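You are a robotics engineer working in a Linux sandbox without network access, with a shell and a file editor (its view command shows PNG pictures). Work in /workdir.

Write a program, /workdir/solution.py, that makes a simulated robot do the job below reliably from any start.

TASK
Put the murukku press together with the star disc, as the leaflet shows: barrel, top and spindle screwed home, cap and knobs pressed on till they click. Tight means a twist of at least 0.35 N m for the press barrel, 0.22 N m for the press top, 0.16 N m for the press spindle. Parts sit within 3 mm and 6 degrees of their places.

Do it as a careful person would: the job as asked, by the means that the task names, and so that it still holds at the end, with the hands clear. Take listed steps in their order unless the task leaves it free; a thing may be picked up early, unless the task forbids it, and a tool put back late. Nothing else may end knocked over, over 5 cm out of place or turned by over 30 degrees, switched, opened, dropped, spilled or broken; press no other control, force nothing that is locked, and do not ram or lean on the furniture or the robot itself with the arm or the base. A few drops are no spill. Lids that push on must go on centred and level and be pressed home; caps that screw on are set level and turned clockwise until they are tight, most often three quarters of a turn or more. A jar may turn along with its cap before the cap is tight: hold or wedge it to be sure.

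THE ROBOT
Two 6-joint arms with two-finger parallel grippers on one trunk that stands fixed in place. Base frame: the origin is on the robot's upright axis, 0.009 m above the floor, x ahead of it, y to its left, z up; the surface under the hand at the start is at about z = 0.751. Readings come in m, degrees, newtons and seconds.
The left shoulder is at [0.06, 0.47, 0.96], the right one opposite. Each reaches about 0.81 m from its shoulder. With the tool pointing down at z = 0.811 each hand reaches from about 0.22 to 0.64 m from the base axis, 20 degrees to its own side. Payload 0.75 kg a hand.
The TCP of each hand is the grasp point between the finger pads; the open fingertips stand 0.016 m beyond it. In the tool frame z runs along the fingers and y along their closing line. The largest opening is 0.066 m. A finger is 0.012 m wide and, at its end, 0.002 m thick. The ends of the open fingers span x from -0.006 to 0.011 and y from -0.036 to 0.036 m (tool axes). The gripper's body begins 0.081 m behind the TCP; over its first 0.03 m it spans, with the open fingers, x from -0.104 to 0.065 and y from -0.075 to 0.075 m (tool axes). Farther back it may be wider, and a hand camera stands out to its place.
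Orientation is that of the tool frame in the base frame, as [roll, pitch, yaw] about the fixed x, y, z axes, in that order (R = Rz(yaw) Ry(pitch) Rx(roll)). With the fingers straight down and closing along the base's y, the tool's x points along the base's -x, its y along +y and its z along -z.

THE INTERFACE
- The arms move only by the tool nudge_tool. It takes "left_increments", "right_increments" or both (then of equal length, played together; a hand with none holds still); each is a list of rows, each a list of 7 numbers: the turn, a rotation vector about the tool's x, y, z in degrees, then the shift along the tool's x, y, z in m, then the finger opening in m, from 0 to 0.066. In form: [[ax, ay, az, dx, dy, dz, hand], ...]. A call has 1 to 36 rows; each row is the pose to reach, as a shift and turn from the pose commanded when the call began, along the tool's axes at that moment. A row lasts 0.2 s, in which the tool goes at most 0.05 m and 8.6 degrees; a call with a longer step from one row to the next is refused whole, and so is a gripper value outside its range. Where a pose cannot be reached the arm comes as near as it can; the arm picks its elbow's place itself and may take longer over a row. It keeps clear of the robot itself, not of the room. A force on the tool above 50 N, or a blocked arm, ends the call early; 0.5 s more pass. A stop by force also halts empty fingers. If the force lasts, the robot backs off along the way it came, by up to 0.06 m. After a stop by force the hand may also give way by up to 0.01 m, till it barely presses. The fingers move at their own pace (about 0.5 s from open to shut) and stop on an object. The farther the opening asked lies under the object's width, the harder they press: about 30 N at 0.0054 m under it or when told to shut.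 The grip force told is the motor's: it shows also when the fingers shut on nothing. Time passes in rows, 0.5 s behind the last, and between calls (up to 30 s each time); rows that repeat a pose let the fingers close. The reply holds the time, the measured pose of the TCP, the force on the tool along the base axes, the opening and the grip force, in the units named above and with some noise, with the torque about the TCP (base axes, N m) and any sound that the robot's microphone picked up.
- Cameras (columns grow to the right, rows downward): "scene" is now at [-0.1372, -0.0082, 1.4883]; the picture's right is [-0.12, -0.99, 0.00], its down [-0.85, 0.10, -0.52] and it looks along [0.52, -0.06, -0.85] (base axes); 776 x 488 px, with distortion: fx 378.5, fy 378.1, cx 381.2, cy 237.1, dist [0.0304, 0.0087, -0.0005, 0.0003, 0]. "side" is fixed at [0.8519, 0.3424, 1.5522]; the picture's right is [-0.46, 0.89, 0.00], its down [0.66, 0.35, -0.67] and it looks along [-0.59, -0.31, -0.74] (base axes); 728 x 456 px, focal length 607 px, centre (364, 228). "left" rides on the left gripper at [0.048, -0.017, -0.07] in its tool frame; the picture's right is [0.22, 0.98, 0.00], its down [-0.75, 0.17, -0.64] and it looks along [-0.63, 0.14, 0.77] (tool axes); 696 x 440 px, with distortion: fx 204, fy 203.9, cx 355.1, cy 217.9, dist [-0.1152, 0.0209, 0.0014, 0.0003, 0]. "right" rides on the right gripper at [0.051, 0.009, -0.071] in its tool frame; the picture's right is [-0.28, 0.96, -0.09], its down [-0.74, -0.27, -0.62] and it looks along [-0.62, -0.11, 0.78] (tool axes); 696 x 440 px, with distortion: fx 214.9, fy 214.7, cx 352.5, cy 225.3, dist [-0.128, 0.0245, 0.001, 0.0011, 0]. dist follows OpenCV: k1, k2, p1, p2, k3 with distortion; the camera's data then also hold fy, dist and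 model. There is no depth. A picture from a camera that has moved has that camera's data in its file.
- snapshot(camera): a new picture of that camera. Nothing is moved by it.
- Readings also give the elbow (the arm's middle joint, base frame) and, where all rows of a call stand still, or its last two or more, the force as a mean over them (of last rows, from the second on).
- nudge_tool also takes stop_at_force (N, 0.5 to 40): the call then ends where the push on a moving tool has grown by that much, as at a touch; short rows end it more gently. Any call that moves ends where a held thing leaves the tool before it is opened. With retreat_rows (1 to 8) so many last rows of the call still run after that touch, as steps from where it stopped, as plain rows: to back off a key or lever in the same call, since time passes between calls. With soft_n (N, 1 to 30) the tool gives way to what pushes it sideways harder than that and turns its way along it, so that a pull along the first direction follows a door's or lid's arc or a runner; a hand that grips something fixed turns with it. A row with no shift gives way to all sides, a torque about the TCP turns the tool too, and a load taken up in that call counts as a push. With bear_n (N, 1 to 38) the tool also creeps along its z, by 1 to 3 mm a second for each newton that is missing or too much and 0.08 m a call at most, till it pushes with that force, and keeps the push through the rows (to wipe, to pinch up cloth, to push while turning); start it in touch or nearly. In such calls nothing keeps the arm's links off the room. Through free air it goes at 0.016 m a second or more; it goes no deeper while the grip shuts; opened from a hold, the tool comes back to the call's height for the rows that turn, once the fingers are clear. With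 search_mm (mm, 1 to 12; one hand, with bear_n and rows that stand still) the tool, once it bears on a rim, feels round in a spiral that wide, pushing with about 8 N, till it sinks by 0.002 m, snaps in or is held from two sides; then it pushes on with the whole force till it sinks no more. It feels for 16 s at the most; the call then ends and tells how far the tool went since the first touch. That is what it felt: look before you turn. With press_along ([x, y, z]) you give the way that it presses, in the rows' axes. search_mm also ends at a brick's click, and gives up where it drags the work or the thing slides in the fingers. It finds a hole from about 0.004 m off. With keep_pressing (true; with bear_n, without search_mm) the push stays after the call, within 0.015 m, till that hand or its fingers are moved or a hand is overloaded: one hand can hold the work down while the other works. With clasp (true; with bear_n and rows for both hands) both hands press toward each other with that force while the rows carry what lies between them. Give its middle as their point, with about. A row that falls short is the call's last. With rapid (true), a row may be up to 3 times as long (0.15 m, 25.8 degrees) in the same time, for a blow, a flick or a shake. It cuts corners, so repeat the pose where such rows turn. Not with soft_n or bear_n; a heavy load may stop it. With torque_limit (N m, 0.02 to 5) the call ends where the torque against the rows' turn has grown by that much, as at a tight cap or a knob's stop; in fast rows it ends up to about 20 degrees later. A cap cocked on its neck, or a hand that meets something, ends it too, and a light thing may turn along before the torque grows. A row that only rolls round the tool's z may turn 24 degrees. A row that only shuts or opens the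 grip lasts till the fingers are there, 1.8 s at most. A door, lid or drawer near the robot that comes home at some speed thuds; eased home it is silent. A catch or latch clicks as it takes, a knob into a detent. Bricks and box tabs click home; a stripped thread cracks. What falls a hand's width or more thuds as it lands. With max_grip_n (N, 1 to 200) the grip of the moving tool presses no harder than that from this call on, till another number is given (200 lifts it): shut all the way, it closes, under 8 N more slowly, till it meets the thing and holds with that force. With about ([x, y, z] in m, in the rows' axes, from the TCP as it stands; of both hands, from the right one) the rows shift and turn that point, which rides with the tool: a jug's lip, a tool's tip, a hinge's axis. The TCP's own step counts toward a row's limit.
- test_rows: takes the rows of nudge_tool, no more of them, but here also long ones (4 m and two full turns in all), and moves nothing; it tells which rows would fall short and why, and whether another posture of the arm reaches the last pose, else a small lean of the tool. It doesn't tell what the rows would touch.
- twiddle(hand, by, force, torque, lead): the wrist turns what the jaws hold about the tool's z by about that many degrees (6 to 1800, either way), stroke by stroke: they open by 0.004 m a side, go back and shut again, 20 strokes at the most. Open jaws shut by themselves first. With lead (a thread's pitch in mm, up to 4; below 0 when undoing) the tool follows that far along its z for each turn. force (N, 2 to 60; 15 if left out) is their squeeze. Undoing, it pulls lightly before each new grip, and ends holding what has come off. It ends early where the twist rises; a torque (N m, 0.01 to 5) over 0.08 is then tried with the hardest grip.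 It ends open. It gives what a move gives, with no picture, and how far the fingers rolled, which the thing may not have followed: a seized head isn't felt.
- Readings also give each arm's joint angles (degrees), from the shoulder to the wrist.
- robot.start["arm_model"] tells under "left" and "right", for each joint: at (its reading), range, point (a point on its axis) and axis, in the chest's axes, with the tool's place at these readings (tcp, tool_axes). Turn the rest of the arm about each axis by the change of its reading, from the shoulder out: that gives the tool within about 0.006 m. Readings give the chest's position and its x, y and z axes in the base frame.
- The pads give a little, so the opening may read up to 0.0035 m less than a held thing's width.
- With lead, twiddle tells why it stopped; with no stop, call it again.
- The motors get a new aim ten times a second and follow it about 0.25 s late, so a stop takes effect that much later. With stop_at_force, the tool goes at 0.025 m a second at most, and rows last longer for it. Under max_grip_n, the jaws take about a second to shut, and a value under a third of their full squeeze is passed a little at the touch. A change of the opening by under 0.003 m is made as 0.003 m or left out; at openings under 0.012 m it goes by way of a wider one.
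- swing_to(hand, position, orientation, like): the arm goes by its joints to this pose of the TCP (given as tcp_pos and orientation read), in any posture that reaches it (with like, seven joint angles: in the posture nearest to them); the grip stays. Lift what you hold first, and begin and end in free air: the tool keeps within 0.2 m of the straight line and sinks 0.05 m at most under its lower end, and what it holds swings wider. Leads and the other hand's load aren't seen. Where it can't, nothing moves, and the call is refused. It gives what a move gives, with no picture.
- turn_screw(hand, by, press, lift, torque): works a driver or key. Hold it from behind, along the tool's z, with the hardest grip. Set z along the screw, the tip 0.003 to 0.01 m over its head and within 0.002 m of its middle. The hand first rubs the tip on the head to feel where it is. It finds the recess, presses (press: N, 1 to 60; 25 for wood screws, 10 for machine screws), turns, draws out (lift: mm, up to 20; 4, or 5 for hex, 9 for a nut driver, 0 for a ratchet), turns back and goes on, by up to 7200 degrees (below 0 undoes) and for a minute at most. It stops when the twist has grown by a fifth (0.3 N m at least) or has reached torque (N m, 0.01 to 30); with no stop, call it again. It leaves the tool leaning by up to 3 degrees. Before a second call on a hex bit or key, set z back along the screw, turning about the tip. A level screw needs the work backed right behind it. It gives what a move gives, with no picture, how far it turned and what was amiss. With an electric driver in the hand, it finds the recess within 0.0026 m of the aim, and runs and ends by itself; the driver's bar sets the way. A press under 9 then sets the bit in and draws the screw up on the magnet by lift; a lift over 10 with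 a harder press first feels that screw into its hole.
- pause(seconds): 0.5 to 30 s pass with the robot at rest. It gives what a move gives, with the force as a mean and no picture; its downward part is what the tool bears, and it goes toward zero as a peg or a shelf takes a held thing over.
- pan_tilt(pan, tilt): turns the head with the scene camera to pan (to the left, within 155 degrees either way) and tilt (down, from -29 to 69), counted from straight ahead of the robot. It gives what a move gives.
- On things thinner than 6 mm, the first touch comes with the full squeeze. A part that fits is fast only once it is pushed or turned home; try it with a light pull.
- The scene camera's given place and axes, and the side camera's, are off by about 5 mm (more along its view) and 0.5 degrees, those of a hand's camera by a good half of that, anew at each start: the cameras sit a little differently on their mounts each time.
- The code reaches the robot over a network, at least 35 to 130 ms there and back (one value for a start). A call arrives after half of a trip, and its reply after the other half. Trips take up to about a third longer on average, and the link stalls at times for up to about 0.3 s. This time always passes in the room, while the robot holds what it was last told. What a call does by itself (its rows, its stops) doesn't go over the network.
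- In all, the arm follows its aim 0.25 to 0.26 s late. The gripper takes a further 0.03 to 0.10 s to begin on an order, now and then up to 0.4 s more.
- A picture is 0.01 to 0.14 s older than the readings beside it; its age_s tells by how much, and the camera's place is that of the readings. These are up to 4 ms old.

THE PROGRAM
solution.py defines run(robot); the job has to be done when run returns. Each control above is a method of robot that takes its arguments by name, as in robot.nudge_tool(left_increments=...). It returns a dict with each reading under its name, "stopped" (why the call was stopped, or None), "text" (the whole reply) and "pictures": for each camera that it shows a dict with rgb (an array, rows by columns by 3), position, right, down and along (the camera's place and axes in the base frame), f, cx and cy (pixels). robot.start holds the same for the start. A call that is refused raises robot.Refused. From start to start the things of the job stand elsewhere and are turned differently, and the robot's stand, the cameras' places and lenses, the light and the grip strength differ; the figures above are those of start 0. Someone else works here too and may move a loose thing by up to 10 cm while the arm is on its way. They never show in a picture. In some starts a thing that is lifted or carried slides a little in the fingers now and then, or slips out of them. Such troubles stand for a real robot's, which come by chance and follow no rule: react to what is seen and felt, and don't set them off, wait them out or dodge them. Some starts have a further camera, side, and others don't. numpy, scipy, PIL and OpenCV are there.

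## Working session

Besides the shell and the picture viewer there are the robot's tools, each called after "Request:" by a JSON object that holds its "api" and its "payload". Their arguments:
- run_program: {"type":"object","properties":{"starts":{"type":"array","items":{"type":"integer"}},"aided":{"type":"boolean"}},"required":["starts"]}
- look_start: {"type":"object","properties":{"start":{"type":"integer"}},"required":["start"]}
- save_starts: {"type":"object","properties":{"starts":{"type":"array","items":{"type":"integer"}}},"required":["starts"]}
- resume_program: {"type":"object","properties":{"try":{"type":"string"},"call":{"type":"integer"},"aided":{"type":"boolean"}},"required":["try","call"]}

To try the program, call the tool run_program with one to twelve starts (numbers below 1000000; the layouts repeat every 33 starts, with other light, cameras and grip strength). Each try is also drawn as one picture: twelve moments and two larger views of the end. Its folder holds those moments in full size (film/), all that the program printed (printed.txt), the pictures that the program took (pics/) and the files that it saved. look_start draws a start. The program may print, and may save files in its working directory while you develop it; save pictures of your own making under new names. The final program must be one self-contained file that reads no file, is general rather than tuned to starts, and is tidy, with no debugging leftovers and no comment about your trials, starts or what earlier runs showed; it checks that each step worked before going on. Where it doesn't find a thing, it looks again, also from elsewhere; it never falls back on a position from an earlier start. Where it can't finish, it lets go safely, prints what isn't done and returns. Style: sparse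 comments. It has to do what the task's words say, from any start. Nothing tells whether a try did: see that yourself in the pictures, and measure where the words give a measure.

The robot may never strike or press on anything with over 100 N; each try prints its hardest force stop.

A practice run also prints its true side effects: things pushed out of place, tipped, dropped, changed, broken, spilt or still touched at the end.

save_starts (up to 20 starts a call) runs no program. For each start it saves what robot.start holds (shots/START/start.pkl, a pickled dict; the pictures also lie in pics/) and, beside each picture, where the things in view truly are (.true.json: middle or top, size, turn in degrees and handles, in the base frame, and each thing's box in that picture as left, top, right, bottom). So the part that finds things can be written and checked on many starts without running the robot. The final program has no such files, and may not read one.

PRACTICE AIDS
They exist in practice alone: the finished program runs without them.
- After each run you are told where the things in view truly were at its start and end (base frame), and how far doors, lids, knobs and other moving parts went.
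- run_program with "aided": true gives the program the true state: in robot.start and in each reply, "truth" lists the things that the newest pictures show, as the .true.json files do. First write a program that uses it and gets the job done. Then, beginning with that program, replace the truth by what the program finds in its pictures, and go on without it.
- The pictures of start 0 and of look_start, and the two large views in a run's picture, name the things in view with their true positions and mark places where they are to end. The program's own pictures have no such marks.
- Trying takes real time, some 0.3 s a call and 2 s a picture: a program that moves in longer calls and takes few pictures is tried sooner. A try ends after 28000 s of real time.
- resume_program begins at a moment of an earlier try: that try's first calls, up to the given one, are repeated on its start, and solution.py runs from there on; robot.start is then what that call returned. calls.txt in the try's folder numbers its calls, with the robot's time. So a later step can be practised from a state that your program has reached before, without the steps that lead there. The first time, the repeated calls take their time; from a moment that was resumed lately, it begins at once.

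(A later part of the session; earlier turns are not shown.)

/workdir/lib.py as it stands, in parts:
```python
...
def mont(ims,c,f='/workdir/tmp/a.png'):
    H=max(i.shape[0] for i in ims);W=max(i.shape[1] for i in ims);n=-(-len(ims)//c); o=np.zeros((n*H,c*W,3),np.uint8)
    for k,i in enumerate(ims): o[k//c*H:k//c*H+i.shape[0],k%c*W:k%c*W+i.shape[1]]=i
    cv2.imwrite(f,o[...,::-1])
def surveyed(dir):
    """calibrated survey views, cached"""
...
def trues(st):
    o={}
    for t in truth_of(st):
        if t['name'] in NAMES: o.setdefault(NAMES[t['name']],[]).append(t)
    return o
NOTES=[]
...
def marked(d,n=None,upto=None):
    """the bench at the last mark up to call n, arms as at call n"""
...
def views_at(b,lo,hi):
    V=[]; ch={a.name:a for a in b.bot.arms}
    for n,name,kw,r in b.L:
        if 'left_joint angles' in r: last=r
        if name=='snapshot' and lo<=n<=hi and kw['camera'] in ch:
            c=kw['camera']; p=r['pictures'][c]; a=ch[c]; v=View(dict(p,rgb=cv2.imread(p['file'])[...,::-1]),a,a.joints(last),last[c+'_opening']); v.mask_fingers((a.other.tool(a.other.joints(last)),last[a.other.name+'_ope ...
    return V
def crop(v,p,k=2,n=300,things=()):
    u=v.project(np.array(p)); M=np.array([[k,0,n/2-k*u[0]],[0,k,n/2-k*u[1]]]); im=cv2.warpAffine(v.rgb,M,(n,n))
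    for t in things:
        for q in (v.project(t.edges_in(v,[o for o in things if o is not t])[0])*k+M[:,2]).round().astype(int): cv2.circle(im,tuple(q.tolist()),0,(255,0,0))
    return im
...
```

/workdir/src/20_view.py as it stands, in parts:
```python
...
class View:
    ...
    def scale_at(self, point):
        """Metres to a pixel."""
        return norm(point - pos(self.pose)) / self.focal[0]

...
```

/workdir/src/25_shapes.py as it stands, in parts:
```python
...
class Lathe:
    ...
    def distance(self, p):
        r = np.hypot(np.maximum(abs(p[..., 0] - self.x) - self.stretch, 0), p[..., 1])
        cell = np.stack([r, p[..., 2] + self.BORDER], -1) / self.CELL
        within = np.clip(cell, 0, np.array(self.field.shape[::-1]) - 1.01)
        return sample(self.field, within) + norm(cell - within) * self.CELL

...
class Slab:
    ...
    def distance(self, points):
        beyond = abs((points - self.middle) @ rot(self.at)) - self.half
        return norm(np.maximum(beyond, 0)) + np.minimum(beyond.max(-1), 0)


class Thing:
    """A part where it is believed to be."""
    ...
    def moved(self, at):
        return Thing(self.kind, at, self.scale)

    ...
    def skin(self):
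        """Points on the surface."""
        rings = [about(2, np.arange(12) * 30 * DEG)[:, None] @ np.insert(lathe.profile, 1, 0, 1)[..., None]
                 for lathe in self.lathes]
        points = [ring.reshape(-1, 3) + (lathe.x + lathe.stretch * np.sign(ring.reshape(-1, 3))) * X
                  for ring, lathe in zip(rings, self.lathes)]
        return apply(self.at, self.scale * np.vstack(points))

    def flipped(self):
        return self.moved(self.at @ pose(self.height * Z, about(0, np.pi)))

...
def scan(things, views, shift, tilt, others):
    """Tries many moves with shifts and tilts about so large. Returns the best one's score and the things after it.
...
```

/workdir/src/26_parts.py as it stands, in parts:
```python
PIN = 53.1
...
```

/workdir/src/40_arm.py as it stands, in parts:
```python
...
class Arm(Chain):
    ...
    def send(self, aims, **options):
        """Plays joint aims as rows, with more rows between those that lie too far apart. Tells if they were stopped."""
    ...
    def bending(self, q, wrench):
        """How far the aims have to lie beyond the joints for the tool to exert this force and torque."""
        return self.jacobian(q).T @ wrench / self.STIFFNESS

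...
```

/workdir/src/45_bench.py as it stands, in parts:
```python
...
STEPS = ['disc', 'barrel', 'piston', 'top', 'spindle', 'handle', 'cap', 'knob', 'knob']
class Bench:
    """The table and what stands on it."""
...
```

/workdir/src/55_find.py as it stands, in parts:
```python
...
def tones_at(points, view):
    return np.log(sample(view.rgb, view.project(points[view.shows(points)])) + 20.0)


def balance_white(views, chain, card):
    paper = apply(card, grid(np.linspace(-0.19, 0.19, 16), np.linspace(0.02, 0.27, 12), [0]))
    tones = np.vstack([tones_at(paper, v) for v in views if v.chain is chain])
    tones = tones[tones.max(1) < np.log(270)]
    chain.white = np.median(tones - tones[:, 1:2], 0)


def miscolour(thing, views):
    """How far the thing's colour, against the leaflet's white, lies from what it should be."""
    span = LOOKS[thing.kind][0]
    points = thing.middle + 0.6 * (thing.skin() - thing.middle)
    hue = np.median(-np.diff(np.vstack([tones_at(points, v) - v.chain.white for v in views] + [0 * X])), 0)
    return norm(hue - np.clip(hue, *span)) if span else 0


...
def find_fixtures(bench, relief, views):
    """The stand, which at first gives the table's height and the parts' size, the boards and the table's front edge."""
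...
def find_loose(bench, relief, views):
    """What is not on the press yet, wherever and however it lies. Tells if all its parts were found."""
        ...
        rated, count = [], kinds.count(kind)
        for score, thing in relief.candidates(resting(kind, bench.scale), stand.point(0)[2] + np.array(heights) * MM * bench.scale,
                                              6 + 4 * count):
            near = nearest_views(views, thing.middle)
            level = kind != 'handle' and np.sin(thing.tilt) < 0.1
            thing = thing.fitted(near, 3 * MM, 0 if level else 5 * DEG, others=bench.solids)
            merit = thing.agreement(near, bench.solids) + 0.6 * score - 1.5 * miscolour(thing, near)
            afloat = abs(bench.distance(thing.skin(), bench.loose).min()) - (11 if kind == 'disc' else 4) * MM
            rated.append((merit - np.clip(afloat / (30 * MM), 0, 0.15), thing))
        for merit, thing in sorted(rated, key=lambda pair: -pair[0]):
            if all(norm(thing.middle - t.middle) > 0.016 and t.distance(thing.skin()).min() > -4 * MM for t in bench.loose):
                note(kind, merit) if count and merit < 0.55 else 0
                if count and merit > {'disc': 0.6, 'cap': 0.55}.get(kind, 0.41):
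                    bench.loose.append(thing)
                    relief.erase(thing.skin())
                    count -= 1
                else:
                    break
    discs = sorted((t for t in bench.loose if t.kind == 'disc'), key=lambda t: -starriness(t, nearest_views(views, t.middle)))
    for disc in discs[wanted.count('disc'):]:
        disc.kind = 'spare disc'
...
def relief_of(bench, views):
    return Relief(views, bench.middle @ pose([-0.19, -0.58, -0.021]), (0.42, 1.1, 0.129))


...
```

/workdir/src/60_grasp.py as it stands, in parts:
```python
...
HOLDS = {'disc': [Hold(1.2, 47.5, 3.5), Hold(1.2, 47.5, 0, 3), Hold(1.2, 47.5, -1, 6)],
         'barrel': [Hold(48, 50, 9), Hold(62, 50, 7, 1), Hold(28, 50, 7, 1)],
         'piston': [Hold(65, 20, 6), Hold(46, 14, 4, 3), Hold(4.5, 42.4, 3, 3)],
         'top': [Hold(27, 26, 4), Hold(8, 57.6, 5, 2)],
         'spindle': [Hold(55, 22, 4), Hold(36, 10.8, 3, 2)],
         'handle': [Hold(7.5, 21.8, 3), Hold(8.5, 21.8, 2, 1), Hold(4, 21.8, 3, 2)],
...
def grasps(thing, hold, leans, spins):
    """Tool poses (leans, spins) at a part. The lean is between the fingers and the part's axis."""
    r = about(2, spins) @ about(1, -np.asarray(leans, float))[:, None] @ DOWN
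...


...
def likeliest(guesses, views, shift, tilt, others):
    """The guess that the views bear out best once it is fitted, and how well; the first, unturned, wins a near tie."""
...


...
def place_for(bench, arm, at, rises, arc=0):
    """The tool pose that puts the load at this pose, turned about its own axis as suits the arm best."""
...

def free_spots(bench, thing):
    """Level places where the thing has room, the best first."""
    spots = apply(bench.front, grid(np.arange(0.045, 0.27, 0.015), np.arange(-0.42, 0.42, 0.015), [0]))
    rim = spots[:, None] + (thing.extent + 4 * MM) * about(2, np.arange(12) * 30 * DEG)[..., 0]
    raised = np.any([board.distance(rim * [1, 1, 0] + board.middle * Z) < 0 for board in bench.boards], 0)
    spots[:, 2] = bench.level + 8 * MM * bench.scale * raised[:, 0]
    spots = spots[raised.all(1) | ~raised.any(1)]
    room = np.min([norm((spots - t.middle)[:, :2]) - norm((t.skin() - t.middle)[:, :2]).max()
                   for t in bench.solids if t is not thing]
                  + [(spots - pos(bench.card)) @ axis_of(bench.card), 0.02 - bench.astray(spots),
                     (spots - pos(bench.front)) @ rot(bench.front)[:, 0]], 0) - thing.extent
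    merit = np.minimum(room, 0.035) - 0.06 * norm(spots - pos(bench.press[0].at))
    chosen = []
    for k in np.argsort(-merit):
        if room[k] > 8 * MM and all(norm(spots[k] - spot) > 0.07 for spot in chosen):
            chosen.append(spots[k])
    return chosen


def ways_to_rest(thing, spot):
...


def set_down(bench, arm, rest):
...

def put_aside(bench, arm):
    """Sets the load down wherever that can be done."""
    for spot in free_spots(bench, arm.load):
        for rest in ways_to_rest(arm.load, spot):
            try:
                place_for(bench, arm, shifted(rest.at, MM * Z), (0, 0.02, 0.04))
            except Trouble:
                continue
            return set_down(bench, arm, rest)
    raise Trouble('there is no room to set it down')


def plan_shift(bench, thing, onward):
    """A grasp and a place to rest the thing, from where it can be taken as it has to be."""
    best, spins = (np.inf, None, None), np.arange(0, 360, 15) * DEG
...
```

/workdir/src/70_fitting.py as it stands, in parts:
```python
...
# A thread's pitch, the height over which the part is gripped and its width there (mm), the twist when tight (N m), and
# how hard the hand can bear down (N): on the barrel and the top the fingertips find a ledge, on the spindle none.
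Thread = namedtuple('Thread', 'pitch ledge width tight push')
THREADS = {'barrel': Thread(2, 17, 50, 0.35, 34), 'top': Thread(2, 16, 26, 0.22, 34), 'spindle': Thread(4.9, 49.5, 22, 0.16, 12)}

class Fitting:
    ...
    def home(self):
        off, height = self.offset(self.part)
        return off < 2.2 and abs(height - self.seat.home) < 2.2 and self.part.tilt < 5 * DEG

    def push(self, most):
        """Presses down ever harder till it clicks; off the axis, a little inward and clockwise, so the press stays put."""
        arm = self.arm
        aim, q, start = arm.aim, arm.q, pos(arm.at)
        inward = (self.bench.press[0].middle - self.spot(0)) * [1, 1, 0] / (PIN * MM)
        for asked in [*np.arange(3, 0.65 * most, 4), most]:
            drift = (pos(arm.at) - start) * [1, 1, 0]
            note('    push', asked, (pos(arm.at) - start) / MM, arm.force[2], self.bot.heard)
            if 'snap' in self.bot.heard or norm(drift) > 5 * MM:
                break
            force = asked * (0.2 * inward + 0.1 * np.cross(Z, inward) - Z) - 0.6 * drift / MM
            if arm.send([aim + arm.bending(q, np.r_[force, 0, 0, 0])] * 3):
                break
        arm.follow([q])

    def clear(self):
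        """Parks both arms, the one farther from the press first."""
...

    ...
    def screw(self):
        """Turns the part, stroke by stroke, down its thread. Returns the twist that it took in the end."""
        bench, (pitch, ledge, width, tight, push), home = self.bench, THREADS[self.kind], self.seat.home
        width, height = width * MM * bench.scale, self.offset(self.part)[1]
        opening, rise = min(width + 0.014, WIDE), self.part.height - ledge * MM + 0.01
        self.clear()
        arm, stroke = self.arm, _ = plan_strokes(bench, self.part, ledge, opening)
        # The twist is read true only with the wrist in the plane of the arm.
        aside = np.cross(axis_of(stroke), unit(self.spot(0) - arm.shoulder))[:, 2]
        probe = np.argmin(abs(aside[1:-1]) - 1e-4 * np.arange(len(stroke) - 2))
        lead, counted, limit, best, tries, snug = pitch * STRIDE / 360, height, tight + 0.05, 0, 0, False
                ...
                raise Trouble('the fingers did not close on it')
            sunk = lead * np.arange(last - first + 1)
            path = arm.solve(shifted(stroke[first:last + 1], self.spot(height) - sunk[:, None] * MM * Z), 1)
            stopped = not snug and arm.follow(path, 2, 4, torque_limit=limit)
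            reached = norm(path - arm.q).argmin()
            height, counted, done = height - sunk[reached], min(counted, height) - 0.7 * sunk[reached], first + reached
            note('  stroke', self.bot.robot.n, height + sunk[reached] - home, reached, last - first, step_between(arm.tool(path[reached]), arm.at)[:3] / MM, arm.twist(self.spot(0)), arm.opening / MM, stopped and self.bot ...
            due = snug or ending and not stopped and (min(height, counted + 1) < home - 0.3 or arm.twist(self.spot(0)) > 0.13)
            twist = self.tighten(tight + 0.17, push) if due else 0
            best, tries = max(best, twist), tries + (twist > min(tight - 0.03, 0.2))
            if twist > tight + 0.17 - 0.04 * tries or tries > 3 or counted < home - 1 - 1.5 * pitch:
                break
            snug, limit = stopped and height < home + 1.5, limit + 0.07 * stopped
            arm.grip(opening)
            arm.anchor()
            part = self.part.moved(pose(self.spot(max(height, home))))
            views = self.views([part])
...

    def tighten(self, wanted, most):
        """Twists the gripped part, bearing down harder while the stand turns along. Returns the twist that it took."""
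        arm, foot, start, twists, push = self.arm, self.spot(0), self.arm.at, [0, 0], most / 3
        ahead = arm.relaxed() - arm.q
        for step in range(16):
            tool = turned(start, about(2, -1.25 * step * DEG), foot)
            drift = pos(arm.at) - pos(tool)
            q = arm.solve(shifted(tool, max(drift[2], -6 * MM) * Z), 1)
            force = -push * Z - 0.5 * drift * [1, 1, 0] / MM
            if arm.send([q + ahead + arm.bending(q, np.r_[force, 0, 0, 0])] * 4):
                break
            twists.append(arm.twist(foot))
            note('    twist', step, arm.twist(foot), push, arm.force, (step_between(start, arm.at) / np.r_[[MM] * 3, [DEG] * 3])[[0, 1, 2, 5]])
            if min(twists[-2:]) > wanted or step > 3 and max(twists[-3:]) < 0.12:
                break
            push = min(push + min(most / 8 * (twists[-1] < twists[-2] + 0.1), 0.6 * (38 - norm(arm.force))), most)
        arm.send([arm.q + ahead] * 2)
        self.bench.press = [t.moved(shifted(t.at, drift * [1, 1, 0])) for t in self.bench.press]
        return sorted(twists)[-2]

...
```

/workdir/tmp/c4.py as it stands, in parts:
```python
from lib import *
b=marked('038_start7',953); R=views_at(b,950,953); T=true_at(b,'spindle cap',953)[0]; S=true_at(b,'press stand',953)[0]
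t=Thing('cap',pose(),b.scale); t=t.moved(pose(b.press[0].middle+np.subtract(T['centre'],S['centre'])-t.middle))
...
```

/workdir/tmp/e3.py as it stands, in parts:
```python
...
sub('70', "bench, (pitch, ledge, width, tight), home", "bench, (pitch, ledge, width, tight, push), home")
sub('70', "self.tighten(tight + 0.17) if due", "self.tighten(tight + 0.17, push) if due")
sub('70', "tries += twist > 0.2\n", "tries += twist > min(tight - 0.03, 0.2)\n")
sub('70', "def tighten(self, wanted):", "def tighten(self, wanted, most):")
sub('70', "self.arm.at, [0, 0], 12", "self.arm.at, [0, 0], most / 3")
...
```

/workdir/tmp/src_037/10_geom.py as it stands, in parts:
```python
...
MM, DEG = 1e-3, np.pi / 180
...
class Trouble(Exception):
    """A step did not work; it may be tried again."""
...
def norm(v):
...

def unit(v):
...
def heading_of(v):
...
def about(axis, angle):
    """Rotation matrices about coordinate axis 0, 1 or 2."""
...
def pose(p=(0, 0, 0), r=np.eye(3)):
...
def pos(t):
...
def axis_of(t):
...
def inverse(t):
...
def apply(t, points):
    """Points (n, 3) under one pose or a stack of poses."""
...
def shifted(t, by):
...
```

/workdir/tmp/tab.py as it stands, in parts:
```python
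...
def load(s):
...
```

```bash
cd /workdir && cat > tmp/e12.py <<'E'
from tmp.ed import *
sub('70', "return off < 2.2 and abs(height - self.seat.home) < 2.2 and", "return off < 2.2 and -4 < height - self.seat.home < 2.2 and")
sub('70', """        inward = (self.bench.press[0].middle - self.spot(0)) * [1, 1, 0] / (PIN * MM)
""", """        inward = (self.bench.press[0].middle - self.spot(0)) * [1, 1, 0] / (PIN * MM)
        way = 0.2 * inward + 0.1 * np.cross(Z, inward) + 0.12 * unit((start - arm.shoulder) * [1, 1, 0]) - Z
""")
sub('70', """            force = asked * (0.2 * inward + 0.1 * np.cross(Z, inward) - Z) - 0.6 * drift / MM
            if arm.send([aim + arm.bending(q, np.r_[force, 0, 0, 0])] * 3):""", """            if arm.send([aim + arm.bending(q, np.r_[asked * way - 0.8 * drift / MM, 0, 0, 0])] * 3):""")
sub('70', """# how hard the hand can bear down (N): on the barrel and the top the fingertips find a ledge, on the spindle none.
Thread = namedtuple('Thread', 'pitch ledge width tight push')
THREADS = {'barrel': Thread(2, 17, 50, 0.35, 34), 'top': Thread(2, 16, 26, 0.22, 34), 'spindle': Thread(4.9, 49.5, 22, 0.16, 12)}""",
"""# how hard and in what steps the hand bears down (N): the fingertips find a ledge on all but the spindle.
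Thread = namedtuple('Thread', 'pitch ledge width tight push ramp')
THREADS = {'barrel': Thread(2, 17, 50, 0.35, 34, 4.2), 'top': Thread(2, 16, 26, 0.22, 34, 4.2),
           'spindle': Thread(4.9, 49.5, 22, 0.16, 12, 0.65)}""")
sub('70', "bench, (pitch, ledge, width, tight, push), home =", "bench, (pitch, ledge, width, tight, *_), home =")
sub('70', "self.tighten(tight + 0.17, push)", "self.tighten(tight + 0.17)")
sub('70', "def tighten(self, wanted, most):", "def tighten(self, wanted):")
sub('70', """        arm, foot, start, twists, push = self.arm,""", """        *_, most, ramp = THREADS[self.kind]
        arm, foot, start, twists, push = self.arm,""")
sub('70', "min(most / 8 * (twists", "min(ramp * (twists")
fun('60', 'put_aside', '''
def put_aside(bench, arm):
    """Sets the load down wherever that can be done, if need be close to other things or from a little way up."""
    for lift, margin in product((0, 4 * MM, 9 * MM), (8 * MM, -arm.load.extent / 2)):
        for spot in free_spots(bench, arm.load, margin):
            for rest in ways_to_rest(arm.load, spot + lift * Z):
                if bench.distance(rest.skin() + 6 * MM * Z).min() > 4 * MM:
                    try:
                        place_for(bench, arm, shifted(rest.at, MM * Z), (0, 0.02, 0.04))
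                    except Trouble:
                        continue
                    return set_down(bench, arm, rest)
    raise Trouble('there is no room to set it down')
''')
sub('60', "def free_spots(bench, thing):", "def free_spots(bench, thing, margin=8 * MM):")
sub('60', "if room[k] > 8 * MM and all", "if room[k] > margin and all")
E
PYTHONPATH=. python tmp/e12.py; grep -n "TROUBLE" runs/038_start12/out.txt runs/038_start7/out.txt | cut -c1-120 | head; cat > tmp/pa.py <<'E'
from lib import *
import lib
for d,n,kind,leans in (('038_start12',480,'spindle',(20,50,80)),('038_start7',1000,'cap',(0,20,50)),('038_start12',480,'handle',(0,20,40)),('038_start12',480,'knob',(0,40,70)),('038_start3',150,'piston',(0,20)),('038_start3',130,'barrel',(20,40,60)),('038_start4',300,'top',(0,30,50)),('038_start4',100,'disc',(0,10,20))):
    b=marked(d,n)
    for a in b.bot.arms: a.q=a.parked
    for a in b.bot.arms:
      for lean in leans:
        t=Thing(kind,pose(),b.scale); h=HOLDS[kind][0]; tool=grasps(t,h,[lean*DEG],np.array([0.]))[0,0]
        a.load,a.hold=t.moved(inverse(tool)),h
        lib.set_down=lambda b,a,rest: print(d,kind,a.name,lean,np.round(rest.middle,3),round((rest.skin()[:,2].min()-b.level)/MM),'%.1fs'%(time.process_time()-t0))
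        t0=time.process_time()
        try: put_aside(b,a)
        except Trouble as e: print(d,kind,a.name,lean,e)
      a.load=None
E
./py tmp/pa.py
```

```text
runs/038_start12/out.txt:269:TROUBLE 572 it does not go in T [  0   1 175] y-114 t0 S [429  40] y-122
runs/038_start12/out.txt:370:TROUBLE 733 it does not go in T [  0   2 177] y-143 t0 S [432  40] y-121
runs/038_start12/out.txt:374:TROUBLE 741 there is no room to set it down T [-16 -17 266] y-143 t1 S [432  40] y-121
runs/038_start12/out.txt:375:TROUBLE 745 there is no room to set it down T [-18 -17 274] y-143 t1 S [432  40] y-121
runs/038_start12/out.txt:376:TROUBLE 749 there is no room to set it down T [-19 -17 282] y-143 t2 S [432  40] y-121
runs/038_start12/out.txt:377:TROUBLE 753 there is no room to set it down T [-21 -18 287] y-143 t3 S [432  40] y-121
runs/038_start12/out.txt:378:TROUBLE 757 there is no room to set it down T [-21 -18 293] y-144 t3 S [432  40] y-121
runs/038_start7/out.txt:196:TROUBLE 620 it does not sit in its place T [  0   0 104] y-92 t0 S [419 -43] y-150
runs/038_start7/out.txt:311:TROUBLE 971 it keeps slipping in the fingers T [ -2  -1 206] y173 t7 S [422 -52] y-156
runs/038_start7/out.txt:312:TROUBLE 977 there is no room to set it down T [ -1  -2 206] y173 t7 S [422 -52] y-156
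038_start12 spindle left 20 there is no room to set it down
038_start12 spindle left 50 [0.44 0.25 0.78] 8 0.0s
038_start12 spindle left 80 [0.44 0.25 0.78] 8 0.0s
038_start12 spindle right 20 there is no room to set it down
038_start12 spindle right 50 [ 0.44 -0.35  0.78] 0 0.1s
038_start12 spindle right 80 [ 0.44 -0.35  0.78] 0 0.1s
038_start7 cap left 0 [0.42 0.06 0.76] 0 0.0s
038_start7 cap left 20 [0.42 0.06 0.76] 0 0.0s
038_start7 cap left 50 [0.42 0.06 0.76] 0 0.0s
038_start7 cap right 0 [0.34 0.03 0.76] 0 0.1s
038_start7 cap right 20 [0.42 0.06 0.76] 0 0.0s
038_start7 cap right 50 [0.42 0.06 0.76] 0 0.0s
038_start12 handle left 0 [0.44 0.25 0.79] 8 0.1s
038_start12 handle left 20 [0.44 0.25 0.79] 8 0.1s
038_start12 handle left 40 [0.44 0.25 0.79] 8 0.1s
038_start12 handle right 0 [ 0.46 -0.38  0.78] 0 0.0s
038_start12 handle right 20 [ 0.46 -0.38  0.78] 0 0.0s
038_start12 handle right 40 [ 0.46 -0.38  0.78] 0 0.0s
038_start12 knob left 0 [0.46 0.17 0.79] 8 0.0s
038_start12 knob left 40 [0.46 0.17 0.79] 8 0.0s
038_start12 knob left 70 [0.46 0.17 0.79] 8 0.0s
038_start12 knob right 0 [ 0.5  -0.2   0.79] 8 0.1s
038_start12 knob right 40 [ 0.5  -0.2   0.79] 8 0.1s
038_start12 knob right 70 [ 0.5  -0.2   0.79] 8 0.1sTraceback (most recent call last):
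  File "/workdir/tmp/pa.py", line 4, in <module>
    b=marked(d,n)
  File "/workdir/lib.py", line 56, in marked
    m=max(k for k in (int(f.split('_')[-1][:-4]) for f in _g.glob('runs/%s/mark_*.pkl'%d)) if k<=n); S=pickle.load(open('runs/%s/mark_%d.pkl'%(d,m),'rb'))
ValueError: max() iterable argument is empty
```

```bash
cd /workdir && PYTHONPATH=. python - <<'E'
from tmp.ed import *
sub('60', "product((0, 4 * MM, 9 * MM), ", "product(np.array([0, 4, 9, 25]) * MM, ")
sub('55', "if count and merit < 0.55 else 0", "if count and merit < 0.7 else 0")
E
cat > tmp/sv.py <<'E'
from lib import *
for d in sys.argv[1:]:
    V,ch,card,r=surveyed('runs/'+d)
    b=Bench(None); b.card=card; b.unseen=0
    for c in ch.values(): balance_white(V[1:],c,b.card)
    rel=relief_of(b,V[1:]); NOTES.clear()
    find_fixtures(b,rel,V[1:]); ok=find_loose(b,rel,V[1:])
    T=trues(int(d.split('start')[1])); bad=[]
    for t in b.loose:
        k='disc' if t.kind=='spare disc' else t.kind
        if k in T:
            c=min(T[k],key=lambda x:norm(t.middle-x['centre'])); e=norm(t.middle-c['centre'])
            if e>.004 or (t.kind=='disc')!=(c['name']=='star disc') or abs(t.tilt/DEG-c['tilt'])>15: bad.append((t.kind,round(e/MM),round(t.tilt/DEG),c['tilt']))
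    print(d,ok,[(a,round(float(m),2)) for a,m in NOTES],bad,flush=True)
E
(./py tmp/sv.py 038_start2 038_start3 038_start4 038_start5 038_start7 > tmp/o1 2>&1 &  ./py tmp/sv.py 038_start8 038_start9 038_start10 038_start11 038_start12 > tmp/o2 2>&1; wait); cat tmp/o1 tmp/o2
```

```text
038_start2 True [('barrel', 0.7), ('knob', 0.59), ('spindle', 0.57)] [('spare disc', 9, 0, 0), ('disc', 8, 0, 0), ('spare disc', 7, 0, 0), ('top', 9, 0, 0), ('piston', 9, 0, 0), ('barrel', 10, 93, 93), ('handle', 7, 1, 0), ('cap', 7, 0, 0), ('knob', 8, 89, 90), ('knob', 6, 89, 90), ('spindle', 6, 81, 84)]
038_start3 False [('barrel', 0.66), ('spindle', 0.4)] [('disc', 11, 0, 0), ('spare disc', 12, 0, 0), ('spare disc', 10, 0, 0), ('top', 11, 0, 0), ('piston', 11, 0, 0), ('barrel', 13, 93, 93), ('handle', 9, 3, 0), ('cap', 9, 0, 0), ('knob', 7, 81, 82), ('knob', 7, 180, 180)]
038_start4 True [('barrel', 0.65), ('spindle', 0.52)] [('disc', 6, 0, 0), ('spare disc', 6, 0, 0), ('spare disc', 6, 0, 0), ('top', 6, 0, 0), ('piston', 6, 0, 0), ('barrel', 6, 93, 93), ('handle', 6, 1, 0), ('cap', 5, 0, 0), ('knob', 5, 0, 0), ('knob', 6, 89, 90), ('spindle', 5, 79, 74)]
038_start5 True [('barrel', 0.46), ('handle', 0.6), ('spindle', 0.47)] [('spare disc', 10, 0, 0), ('disc', 9, 0, 0), ('spare disc', 8, 0, 0), ('top', 10, 0, 0), ('piston', 8, 0, 0), ('barrel', 9, 93, 93), ('handle', 8, 2, 0), ('cap', 9, 0, 0), ('knob', 9, 89, 90), ('knob', 9, 104, 107), ('spindle', 8, 85, 84)]
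038_start7 True [('barrel', 0.48), ('spindle', 0.62)] [('top', 4, 0, 0), ('piston', 4, 0, 0), ('barrel', 5, 88, 85), ('spindle', 4, 96, 95)]
038_start8 True [('barrel', 0.67), ('spindle', 0.53)] []
038_start9 True [('barrel', 0.62), ('bottle cap', 0.69), ('handle', 0.61)] [('spare disc', 5, 0, 0), ('disc', 4, 0, 0), ('spare disc', 6, 0, 0), ('top', 4, 0, 0), ('piston', 5, 0, 0), ('barrel', 5, 93, 93)]
038_start10 True [('knob', 0.69), ('spindle', 0.53)] [('disc', 6, 0, 0), ('spare disc', 7, 0, 0), ('spare disc', 5, 0, 0), ('top', 7, 0, 0), ('piston', 7, 0, 0), ('barrel', 7, 93, 93), ('handle', 9, 1, 0), ('cap', 8, 0, 0), ('knob', 7, 89, 90), ('knob', 9, 88, 90), ('spindle', 8, 83, 84)]
038_start11 True [('disc', 0.66), ('barrel', 0.49), ('bottle cap', 0.54), ('knob', 0.58)] [('handle', 4, 1, 0), ('cap', 4, 0, 0), ('knob', 5, 90, 90), ('knob', 5, 90, 90), ('spindle', 5, 96, 94)]
038_start12 True [('barrel', 0.64), ('bottle cap', 0.64), ('handle', 0.68), ('cap', 0.67), ('knob', 0.65), ('spindle', 0.64)] [('disc', 4, 0, 0), ('spare disc', 5, 0, 0), ('handle', 6, 10, 11), ('cap', 5, 0, 0), ('knob', 6, 89, 90), ('knob', 7, 89, 90), ('spindle', 8, 80, 84)]
```

```bash
cd /workdir && cat > tmp/sv2.py <<'E'
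from lib import *
import lib,re
src=open('src/55_find.py').read().replace("rated.append((merit - np","DBG.append((kind,merit- np.clip(afloat / (30 * MM), 0, 0.15),thing,score,miscolour(thing,near),afloat)); rated.append((merit - np")
lib.DBG=DBG=[]; exec(src,vars(lib))
for d in sys.argv[1:]:
    V,ch,card,r=surveyed('runs/'+d)
    b=Bench(None); b.card=card; b.unseen=0
    for c in ch.values(): balance_white(V[1:],c,b.card)
    rel=lib.relief_of(b,V[1:]); DBG.clear()
    lib.find_fixtures(b,rel,V[1:]); ok=lib.find_loose(b,rel,V[1:])
    o=[]
    for k in ('barrel','spindle','handle'):
        R=sorted([x for x in DBG if x[0]==k],key=lambda x:-x[1]); t=R[0]
        r2=[x for x in R if norm(x[2].middle-t[2].middle)>.03]; r3=[x for x in R if .007<norm(x[2].middle-t[2].middle)<=.03]
        o.append('%s %.2f (s%.2f c%.2f a%.0f) far %.2f near %.2f'%(k,t[1],t[3],t[4],t[5]/MM,r2[0][1] if r2 else 0,r3[0][1] if r3 else 0))
    print(d[4:],' | '.join(o),flush=True)
E
(./py tmp/sv2.py 038_start2 038_start3 038_start4 038_start5 038_start7 > tmp/o1 2>&1 &  ./py tmp/sv2.py 038_start8 038_start9 038_start10 038_start11 038_start12 > tmp/o2 2>&1; wait); cat tmp/o1 tmp/o2
```

```text
start2 barrel 0.70 (s0.38 c0.00 a-3) far -0.02 near 0.37 | spindle 0.57 (s0.62 c0.00 a-0) far 0.33 near 0.42 | handle 0.75 (s0.39 c0.00 a-4) far 0.32 near 0.00
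start3 barrel 0.66 (s0.24 c0.00 a-4) far 0.12 near 0.32 | spindle 0.40 (s0.48 c0.00 a-1) far 0.15 near 0.36 | handle 0.77 (s0.43 c0.00 a-3) far 0.41 near 0.00
start4 barrel 0.65 (s0.31 c0.00 a-3) far 0.31 near 0.29 | spindle 0.52 (s0.55 c0.00 a-4) far 0.12 near 0.36 | handle 0.74 (s0.38 c0.00 a-3) far 0.28 near 0.14
start5 barrel 0.46 (s0.22 c0.00 a9) far -0.00 near 0.19 | spindle 0.47 (s0.56 c0.00 a-4) far 0.04 near 0.30 | handle 0.60 (s0.22 c0.00 a-3) far 0.12 near 0.00
start7 barrel 0.48 (s0.24 c0.00 a-1) far 0.07 near 0.29 | spindle 0.62 (s0.66 c0.00 a-3) far 0.23 near 0.39 | handle 0.81 (s0.35 c0.00 a-4) far 0.15 near 0.41
start8 barrel 0.67 (s0.33 c0.00 a-3) far 0.36 near 0.40 | spindle 0.53 (s0.69 c0.00 a-3) far 0.42 near 0.43 | handle 0.78 (s0.38 c0.00 a-3) far 0.24 near 0.33
start9 barrel 0.62 (s0.28 c0.00 a-3) far 0.22 near 0.32 | spindle 0.73 (s0.73 c0.00 a-4) far 0.24 near 0.48 | handle 0.61 (s0.26 c0.00 a-4) far -0.03 near 0.00
start10 barrel 0.74 (s0.38 c0.00 a-4) far 0.30 near 0.50 | spindle 0.53 (s0.56 c0.00 a-2) far 0.09 near 0.39 | handle 0.71 (s0.29 c0.00 a-2) far 0.38 near 0.39
start11 barrel 0.49 (s0.20 c0.00 a-1) far 0.19 near 0.29 | spindle 0.70 (s0.69 c0.00 a-4) far 0.39 near 0.39 | handle 0.71 (s0.38 c0.00 a-3) far 0.33 near 0.18
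start12 barrel 0.64 (s0.28 c0.00 a-2) far 0.42 near 0.34 | spindle 0.64 (s0.76 c0.00 a-0) far 0.46 near 0.57 | handle 0.68 (s0.29 c0.00 a-4) far 0.11 near 0.35
```

```bash
cd /workdir && PYTHONPATH=. python - <<'E'
from tmp.ed import *
sub('55', "{'disc': 0.6, 'cap': 0.55}.get(kind, 0.41)", "{'disc': 0.58, 'cap': 0.55, 'barrel': 0.36, 'spindle': 0.35}.get(kind, 0.41)")
sub('55', "if count and merit < 0.7 else 0", "if count and merit < 0.55 else 0")
E
cat > tmp/pk.py <<'E'
from lib import *
import re
for d in sys.argv[1:]:
    M=[(m[0],int(m[1])) for m in re.findall(r'MARK (\w+) (\d+)',open('runs/%s/out.txt'%d).read())]; o=[]
    for (name,n),kind in zip(M,STEPS):
        b=marked(d,n); V=views_at(b,n,n+14)[:2]
        if len(V)<2: continue
        thing=min([t for t in b.loose if t.kind==kind],key=lambda t:norm(t.middle-pos(V[0].pose)))
        if norm(thing.middle-pos(V[0].pose))>.2: continue
        others=[t for t in b.solids if t is not thing]; seen=thing; s=''
        tilt = 0 if thing.kind != 'handle' and np.sin(thing.tilt) < 0.02 else np.array([1.5, 1.5, 5]) * DEG
        for k in (1,2):
            fl=kind in ('barrel','spindle','knob')
            seen,score=likeliest([seen]+[seen.flipped()]*fl,V[:k],np.array([4,4,.3])*MM,tilt,others)
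            s+=' %.2f'%score+('/%.2f'%NOTES[-1][4] if fl else '')+('FLIP' if axis_of(seen.at)@axis_of(thing.at)<.9 else '')
        o.append('%s%s d%.0f'%(kind[:3],s,norm(seen.middle-thing.middle)/MM))
    print(d[4:],' | '.join(o),flush=True)
E
(./py tmp/pk.py 038_start2  038_start4 038_start5 038_start7 > tmp/o1 2>&1 &  ./py tmp/pk.py 038_start8 038_start9 038_start10 038_start11 038_start12 > tmp/o2 2>&1; wait); cat tmp/o1 tmp/o2
```

```text
start2 dis 0.73 0.74 d0 | bar 0.49/0.36 0.50/0.39 d1 | pis 0.47 0.51 d0 | top 0.58 0.60 d1 | spi 0.33/0.22 0.34/0.26 d2 | han 0.52 0.51 d0 | cap 0.65 0.71 d1 | kno 0.61/0.38 0.62/0.39 d0 | kno 0.57/0.36 0.59/0.37 d2
start4 dis 0.64 0.68 d1 | bar 0.48/0.31 0.47/0.30 d7 | pis 0.59 0.60 d1 | top 0.57 0.56 d1 | spi 0.34/0.24 0.38/0.26 d1 | han 0.62 0.61 d1 | cap 0.55 0.58 d2 | kno 0.60/0.29 0.61/0.28 d2 | kno 0.50/0.46 0.54/0.47 d2
Traceback (most recent call last):
  File "/workdir/tmp/pk.py", line 8, in <module>
    thing=min([t for t in b.loose if t.kind==kind],key=lambda t:norm(t.middle-pos(V[0].pose)))
ValueError: min() iterable argument is empty
start8 dis 0.62 0.65 d1 | bar 0.51/0.42 0.52/0.43 d0 | pis 0.58 0.58 d1 | top 0.51 0.54 d3 | spi 0.31/0.15 0.35/0.18 d1
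start9 dis 0.69 0.72 d1 | bar 0.31/0.18 0.49/0.35 d21 | pis 0.66 0.66 d0 | top 0.55 0.54 d1 | spi 0.38/0.17 0.40/0.18 d0 | han 0.52 0.49 d0 | cap 0.60 0.68 d2 | kno 0.45/0.39 0.47/0.39 d1 | kno 0.60/0.48 0.62/0.46 d1
start10 dis 0.68 0.70 d1 | bar 0.50/0.31 0.52/0.39 d1 | pis 0.05 0.02 d2 | top 0.49 0.56 d3 | spi 0.21/0.11 0.21/0.11 d3
start11 dis 0.79 0.81 d0 | bar 0.41/0.36 0.39/0.33 d2 | pis 0.59 0.61 d1 | top 0.50 0.53 d1 | spi 0.37/0.15 0.35/0.12 d1 | han 0.45 0.44 d1 | cap 0.49 0.57 d2 | kno 0.65/0.39 0.66/0.43 d0 | kno 0.48/0.29 0.50/0.30 d1
start12 dis 0.77 0.76 d1 | bar 0.46/0.33 0.46/0.39 d1 | pis 0.65 0.66 d0 | top 0.55 0.56 d0 | spi 0.37/0.23 0.45/0.22 d1
```

```bash
cd /workdir && cat tmp/ld4.py
```

```text
from lib import *
C=pickle.load(open('tmp/ld.pkl','rb')); rng=np.random.default_rng(1); R={}
t0=time.time();n=0
for c in C:
    V=c['views']; s,(f,)=scan([c['ref']],V,2.5*MM,5*DEG,c['press']); o=[]
    for k in range(3 if c['kind']=='spindle' else 1):
        p=f.point(c['hold']); part=f.moved(shifted(turned(f.at,turn(rot(c['tool'])@np.r_[rng.normal()*3,rng.uniform(-35,35),rng.normal()*3]*DEG),p),rng.normal(size=3)*2*MM))
        G=[part.moved(turned(part.at,turn(rot(c['tool'])[:,1]*a*DEG),part.point(c['hold']))) for a in (0,-10,10,-20,20,-31,31,-43,43)]
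        h,a=likeliest(G,V,2.5*MM,4*DEG,c['press']); o.append('%.2f:%.1f'%(a,norm(pos(h.at)-pos(f.at))/MM)); n+=1
    R.setdefault(c['kind'],[]).append('%.2f/%.2f t%.0f/%d '%(c['s'],s,f.tilt/DEG,c['tilt'])+' '.join(o))
for k in R: print(k,' | '.join(R[k]))
print((time.time()-t0)/n)
```

```bash
cd /workdir && cat > tmp/ld5.py <<'E'
from lib import *
C=pickle.load(open('tmp/ld.pkl','rb')); R={}
for c in C:
    if c['kind'] not in ('barrel','knob','spindle','piston','cap'): continue
    V=c['views']; s,(f,)=scan([c['ref']],V,2.5*MM,4*DEG,c['press']); s2,_=scan([c['ref'].flipped()],V,2.5*MM,4*DEG,c['press'])
    R.setdefault(c['kind'],[]).append('%.2f/%.2f'%(s,s2))
for k in R: print(k,' '.join(R[k]))
E
./py tmp/ld5.py
```

```text
barrel 0.42/0.38 0.40/0.34 0.39/0.36 0.45/0.36 0.40/0.43 0.39/0.36
piston 0.54/0.23 0.52/0.26 0.54/0.19 0.55/0.28 0.50/0.18 0.55/0.30
spindle 0.52/0.15 0.38/0.12 0.48/0.20 0.32/0.11 0.47/0.17 0.38/0.16
cap 0.64/0.38 0.62/0.35 0.60/0.38
knob 0.61/0.36 0.64/0.41 0.48/0.31 0.63/0.36 0.74/0.44 0.70/0.43
```

```bash
cd /workdir && cat > tmp/bar.py <<'E'
from lib import *
import re
ims=[]; D=[]
for d in ['038_start%d'%k for k in (2,4,5,7,8,9,10,11,12)]+['037_start6','037_start16','036_start0','036_start17','034_start1']:
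    M=dict((m[0],int(m[1])) for m in re.findall(r'MARK (\w+) (\d+)',open('runs/%s/out.txt'%d).read()))
    if 'disc' not in M: continue
    n=M['disc']; b=marked(d,n); V=views_at(b,n,n+14)[:2]
    thing=[t for t in b.loose if t.kind=='barrel'][0]; others=[t for t in b.solids if t is not thing]; seen=thing
    for k in (1,2): seen,score=likeliest([seen],V[:k],np.array([4,4,.3])*MM,np.array([1.5, 1.5, 5]) * DEG,others)
    for v in V: v.chain=None
    D.append((d,V,seen,others))
    if len(ims)<8:
        v=V[0]; ims.append(crop(v,seen.middle,v.scale_at(seen.middle)/0.00033,330,[seen]*(len(ims)%2)))
pickle.dump(D,open('tmp/bar.pkl','wb'))
mont(ims,4)
E
./py tmp/bar.py; sed -n 1,145p src/20_view.py
```

```text
# ---------------------------------------------------------------- pictures

def sample(image, pixels, mode=cv2.INTER_LINEAR):
    """The image at pixels (..., 2); zero outside it."""
    flat = np.asarray(pixels, np.float32).reshape(-1, 2)
    padded = np.zeros((len(flat) // 1024 + 1, 1024, 2), np.float32)
    padded.reshape(-1, 2)[:len(flat)] = flat
    out = cv2.remap(image, padded, None, mode)
    return out.reshape((-1,) + image.shape[2:])[:len(flat)].reshape(pixels.shape[:-1] + image.shape[2:])


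def tone_of(rgb):
    return cv2.GaussianBlur(cv2.log(rgb.astype(np.float32) + 40), (0, 0), 0.5)


def grain_of(tone, faint=0.015):
    """Edge direction as a doubled angle, of length near 1 on a clear edge, and how speckled the picture is."""
    gx, gy = (cv2.Sobel(tone, -1, *d, scale=1 / 8) for d in ((1, 0), (0, 1)))
    xx, xy, yy = (cv2.transform(a * b, np.ones((1, 3)) / 3) for a, b in ((gx, gx), (gx, gy), (gy, gy)))
    c, s, power = xx - yy, 2 * xy, xx + yy
    level = 0.5 * (power + cv2.dilate(power, np.ones((3, 3)))) + faint ** 2
    speckle = cv2.blur(power, (3, 3)) - cv2.magnitude(cv2.blur(c, (3, 3)), cv2.blur(s, (3, 3)))
    return np.array([c / level, s / level, speckle / (speckle + 0.04 ** 2)])


class View:
    """A picture with its camera."""

    def __init__(self, picture, chain=None, q=None, opening=None):
        self.rgb = np.ascontiguousarray(picture['rgb'], np.uint8)
        self.focal = np.array([picture['f'], picture.get('fy', picture['f'])], float)
        self.centre = np.array([picture['cx'], picture['cy']], float) - 0.5
        self.dist = np.array(picture.get('dist', np.zeros(5)), float)
        axes = np.array([picture['right'], picture['down'], picture['along']], float).T
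        self.read = self.pose = pose(picture['position'], Rotation.from_matrix(axes).as_matrix())
        self.chain, self.q, self.opening = chain, q, opening
        self.free = np.ones(self.rgb.shape[:2], np.uint8)
        if chain:
            self.pose = chain.camera(q, self.read, chain.errors)
            self.mask_fingers()

    def mask_fingers(self, *hands):
        """Marks what is hidden by the camera's own fingers, and by those of these hands (pose, opening)."""
        h, w = self.free.shape
        self.free = np.pad(np.ones((h - 6, w - 6), np.uint8), 3)
        rays = self.rays(grid(np.arange(1.5, h, 4), np.arange(1.5, w, 4))[:, ::-1])
        for tool, opening in ((self.chain.tool(self.q), self.opening), *hands):
            for side in (1, -1):
                corners = apply(tool, (FINGER.reshape(-1, 3) + opening / 2 * Y) * [1, side, 1])
                cone = ConvexHull(np.vstack([corners - pos(self.pose), 0 * X]))
                outside = (rays @ cone.equations[abs(cone.equations[:, 3]) < 1e-9, :3].T).max(1)
                self.free &= cv2.resize(outside.reshape(-1, (w + 2) // 4), (w, h)) > 0.014

    def relative(self, frame):
        view = copy(self)
        view.pose = inverse(frame) @ self.pose
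        return view

    def project(self, points):
        c = (points - pos(self.pose)) @ rot(self.pose)
        depth = np.maximum(c[..., 2], 1e-3)
        x, y = c[..., 0] / depth, c[..., 1] / depth
        k1, k2, p1, p2, k3 = self.dist
        r = x * x + y * y
        gain = 1 + r * (k1 + r * (k2 + r * k3))
        u = np.stack([x * gain + 2 * p1 * x * y + p2 * (r + 2 * x * x),
                      y * gain + 2 * p2 * x * y + p1 * (r + 2 * y * y)], -1) * self.focal + self.centre
        return np.where(((depth < 0.004) | (r > 9))[..., None], -1e4, u)

    def rays(self, pixels):
        flat = ((np.asarray(pixels, float) - self.centre) / self.focal).reshape(-1, 1, 2)
        xy = cv2.undistortPointsIter(flat, np.eye(3), self.dist, None, None, (3, 30, 1e-6))[:, 0]
        return (unit(np.c_[xy, np.ones(len(xy))]) @ rot(self.pose).T).reshape(np.shape(pixels)[:-1] + (3,))

    def shows(self, points):
        return sample(self.free, self.project(points), cv2.INTER_NEAREST) > 0

    def scale_at(self, point):
        """Metres to a pixel."""
        return norm(point - pos(self.pose)) / self.focal[0]

    def normals(self, points, tangents):
        """The pixels of edge points, and the edges' normals there."""
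        pixels = self.project(points)
        along = unit(self.project(points + 1e-4 * tangents) - pixels)
        return pixels, along[..., ::-1] * [1, -1]

    def patch(self, pixels, margin):
        """The picture's tone round these pixels, and where that part begins."""
        size = self.free.shape[::-1]
        low = np.clip(pixels.min(0) - margin, 0, np.subtract(size, 2)).astype(int)
        high = np.clip(pixels.max(0) + margin, low + 2, size).astype(int)
        return tone_of(self.rgb[low[1]:high[1], low[0]:high[0]]), low

    def edge_match(self, points, tangents, moves, blur):
        """How many of these edge points lie on like edges of the picture, after each of some small moves."""
        n, pixels = self.normals(points, tangents)[1], self.project(apply(moves, points))
        tone, corner = self.patch(pixels.reshape(-1, 2), 5)
        grain = np.dstack(grain_of(tone)[:2])
        grain = sample(cv2.GaussianBlur(grain, (0, 0), blur) if blur else grain, pixels - corner)
        return grain[..., 0] @ (n[:, 0] ** 2 - n[:, 1] ** 2) + grain[..., 1] @ (2 * n[:, 0] * n[:, 1])

    def nearest_edges(self, pixels, normals, reach):
        """How far along each normal the likeliest edge lies, and how clear it is."""
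        offsets = np.arange(-np.ceil(2 * reach + 2), np.ceil(2 * reach + 2) + 0.1, 0.5)
        line = pixels[:, None] + offsets[:, None] * normals[:, None]
        aside = normals[:, None, ::-1] * [1, -1]
        tone, corner = self.patch(pixels, offsets[-1] + 5)
        light = np.exp(sum(sample(tone, line - corner + k * aside, cv2.INTER_CUBIC) for k in (-1, 0, 1)) / 3)
        slope = np.sqrt(((light[:, 2:] - light[:, :-2]) ** 2).mean(2))
        before, here, after = slope[:, :-2], slope[:, 1:-1], slope[:, 2:]
        peak = (here >= before) & (here > after) & (sample(self.free, line[:, 2:-2], cv2.INTER_NEAREST) > 0)
        where = offsets[2:-2] + 0.25 * (after - before) / np.maximum(2 * here - before - after, 1e-6) * peak
        contrast = here / light[:, 2:-2].mean(2)
        clear = peak * contrast ** 2 / (contrast ** 2 + 0.02 ** 2)
        best = np.arange(len(pixels)), np.argmax(clear * contrast ** 0.3 * np.exp(-0.5 * (where / reach) ** 2), 1)
        return where[best], clear[best]


def fit_edges(edges, x, spread, reaches):
    """Moves parameters x till a model's edges lie on the pictures'. Returns them and their covariance.

    edges(x) yields (view, place, tangents), where place(x) gives the edge points."""
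    centre, spread = np.array(x, float), np.asarray(spread, float)
    x, cover = centre.copy(), np.diag(spread ** 2)
    for reach in reaches:
        rows, misses, weights = [np.zeros((0, len(x)))], [[]], [[]]
        for view, place, tangents in edges(x):
            if len(tangents):
                pixels, normals = view.normals(place(x), tangents)
                miss, weight = view.nearest_edges(pixels, normals, reach)
                moved = view.project(np.array([place(x + d) for d in np.diag(spread * 1e-3)]))
                rows.append(((moved - pixels) * normals).sum(2).T * 1e3)
                misses.append(miss)
                weights.append(weight)
        rows, misses, weights = np.vstack(rows), np.concatenate(misses), np.concatenate(weights)
        step = np.zeros(len(x))
        for width in (1.0, 0.6, 0.4, 0.4):
            w = weights / (1 + ((misses - rows @ step) / max(reach * width, 0.6)) ** 2) ** 2
            inv = np.linalg.inv((rows.T * w) @ rows + np.eye(len(x)))
            step = inv @ ((rows.T * w) @ misses - (x - centre) / spread)
        x, cover = x + step * spread, inv * np.outer(spread, spread)
    return x, cover
```

View /workdir/tmp/a.png

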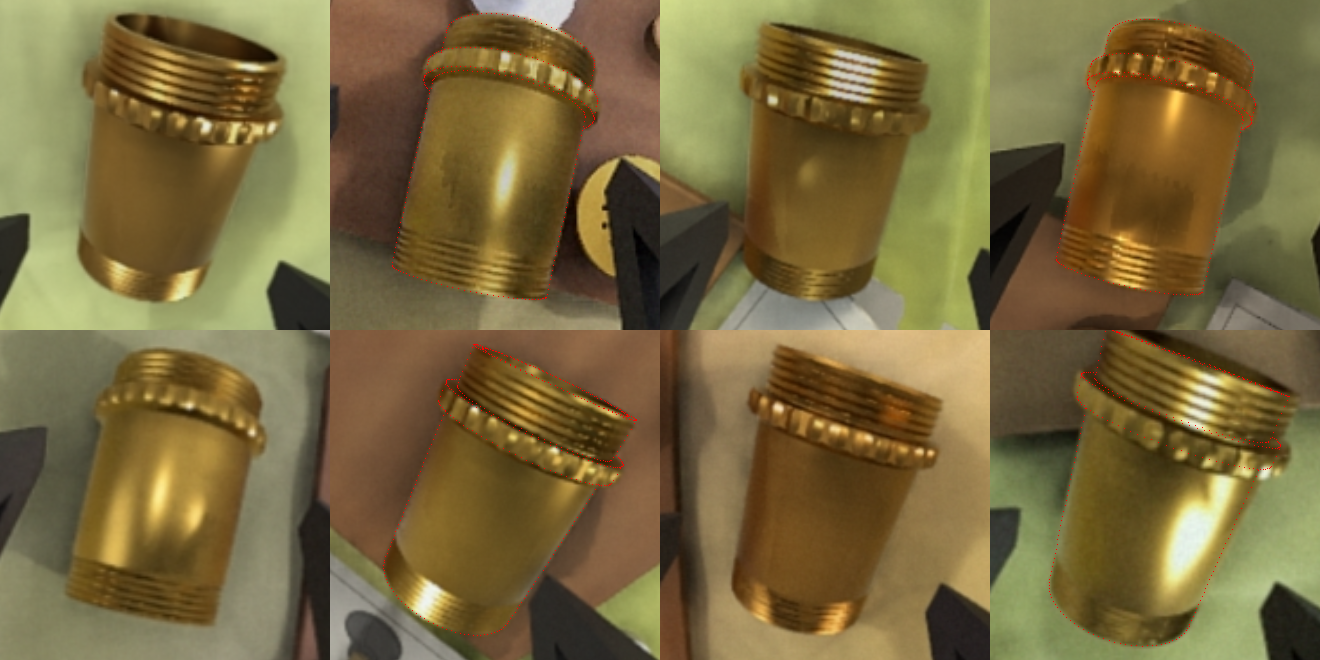

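```bash
cd /workdir && cat > tmp/bar2.py <<'E'
from lib import *
def knurl(barrel, view):
    facing = heading_of(apply(inverse(barrel.at), pos(view.pose)))
    ring = 27.3 * about(2, facing + np.arange(-50, 51, 2) * DEG)[..., 0] + 14.3 * Z
    tones = tones_at(apply(barrel.at, ring * MM * barrel.scale), view).mean(1)
    return np.median(np.r_[abs(tones[8:] - 2 * tones[4:-4] + tones[:-8]), 0])
for d,V,t,o in pickle.load(open('tmp/bar.pkl','rb')):
    print(d,' '.join('%.3f/%.3f'%(knurl(t,v),knurl(t.flipped(),v)) for v in V))
for c in pickle.load(open('tmp/ld.pkl','rb')):
    if c['kind']=='barrel': t=c['ref']; print(' '.join('%.3f/%.3f'%(knurl(t,v),knurl(t.flipped(),v)) for v in c['views']))
E
./py tmp/bar2.py
```

```text
038_start2 0.492/0.268 0.400/0.467
038_start4 0.367/0.139 0.494/0.109
038_start5 0.321/0.052 0.292/0.170
038_start7 0.623/0.111 0.640/0.069
038_start8 0.261/0.122 0.245/0.227
038_start9 0.408/0.145 0.350/0.118
038_start10 0.309/0.081 0.301/0.350
038_start11 0.255/0.106 0.402/0.068
038_start12 0.366/0.211 0.386/0.125
037_start6 0.000/0.043 0.104/0.070
037_start16 0.184/0.091 0.172/0.092
036_start0 0.272/0.073 0.207/0.061
036_start17 0.422/0.109 0.380/0.125
034_start1 0.198/0.084 0.219/0.159
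0.246/0.109 0.332/0.069
0.401/0.411 0.206/0.196
0.238/0.104 0.302/0.039
0.416/0.271 0.337/0.000
0.255/0.112 0.247/0.000
0.213/0.391 0.292/0.122
```

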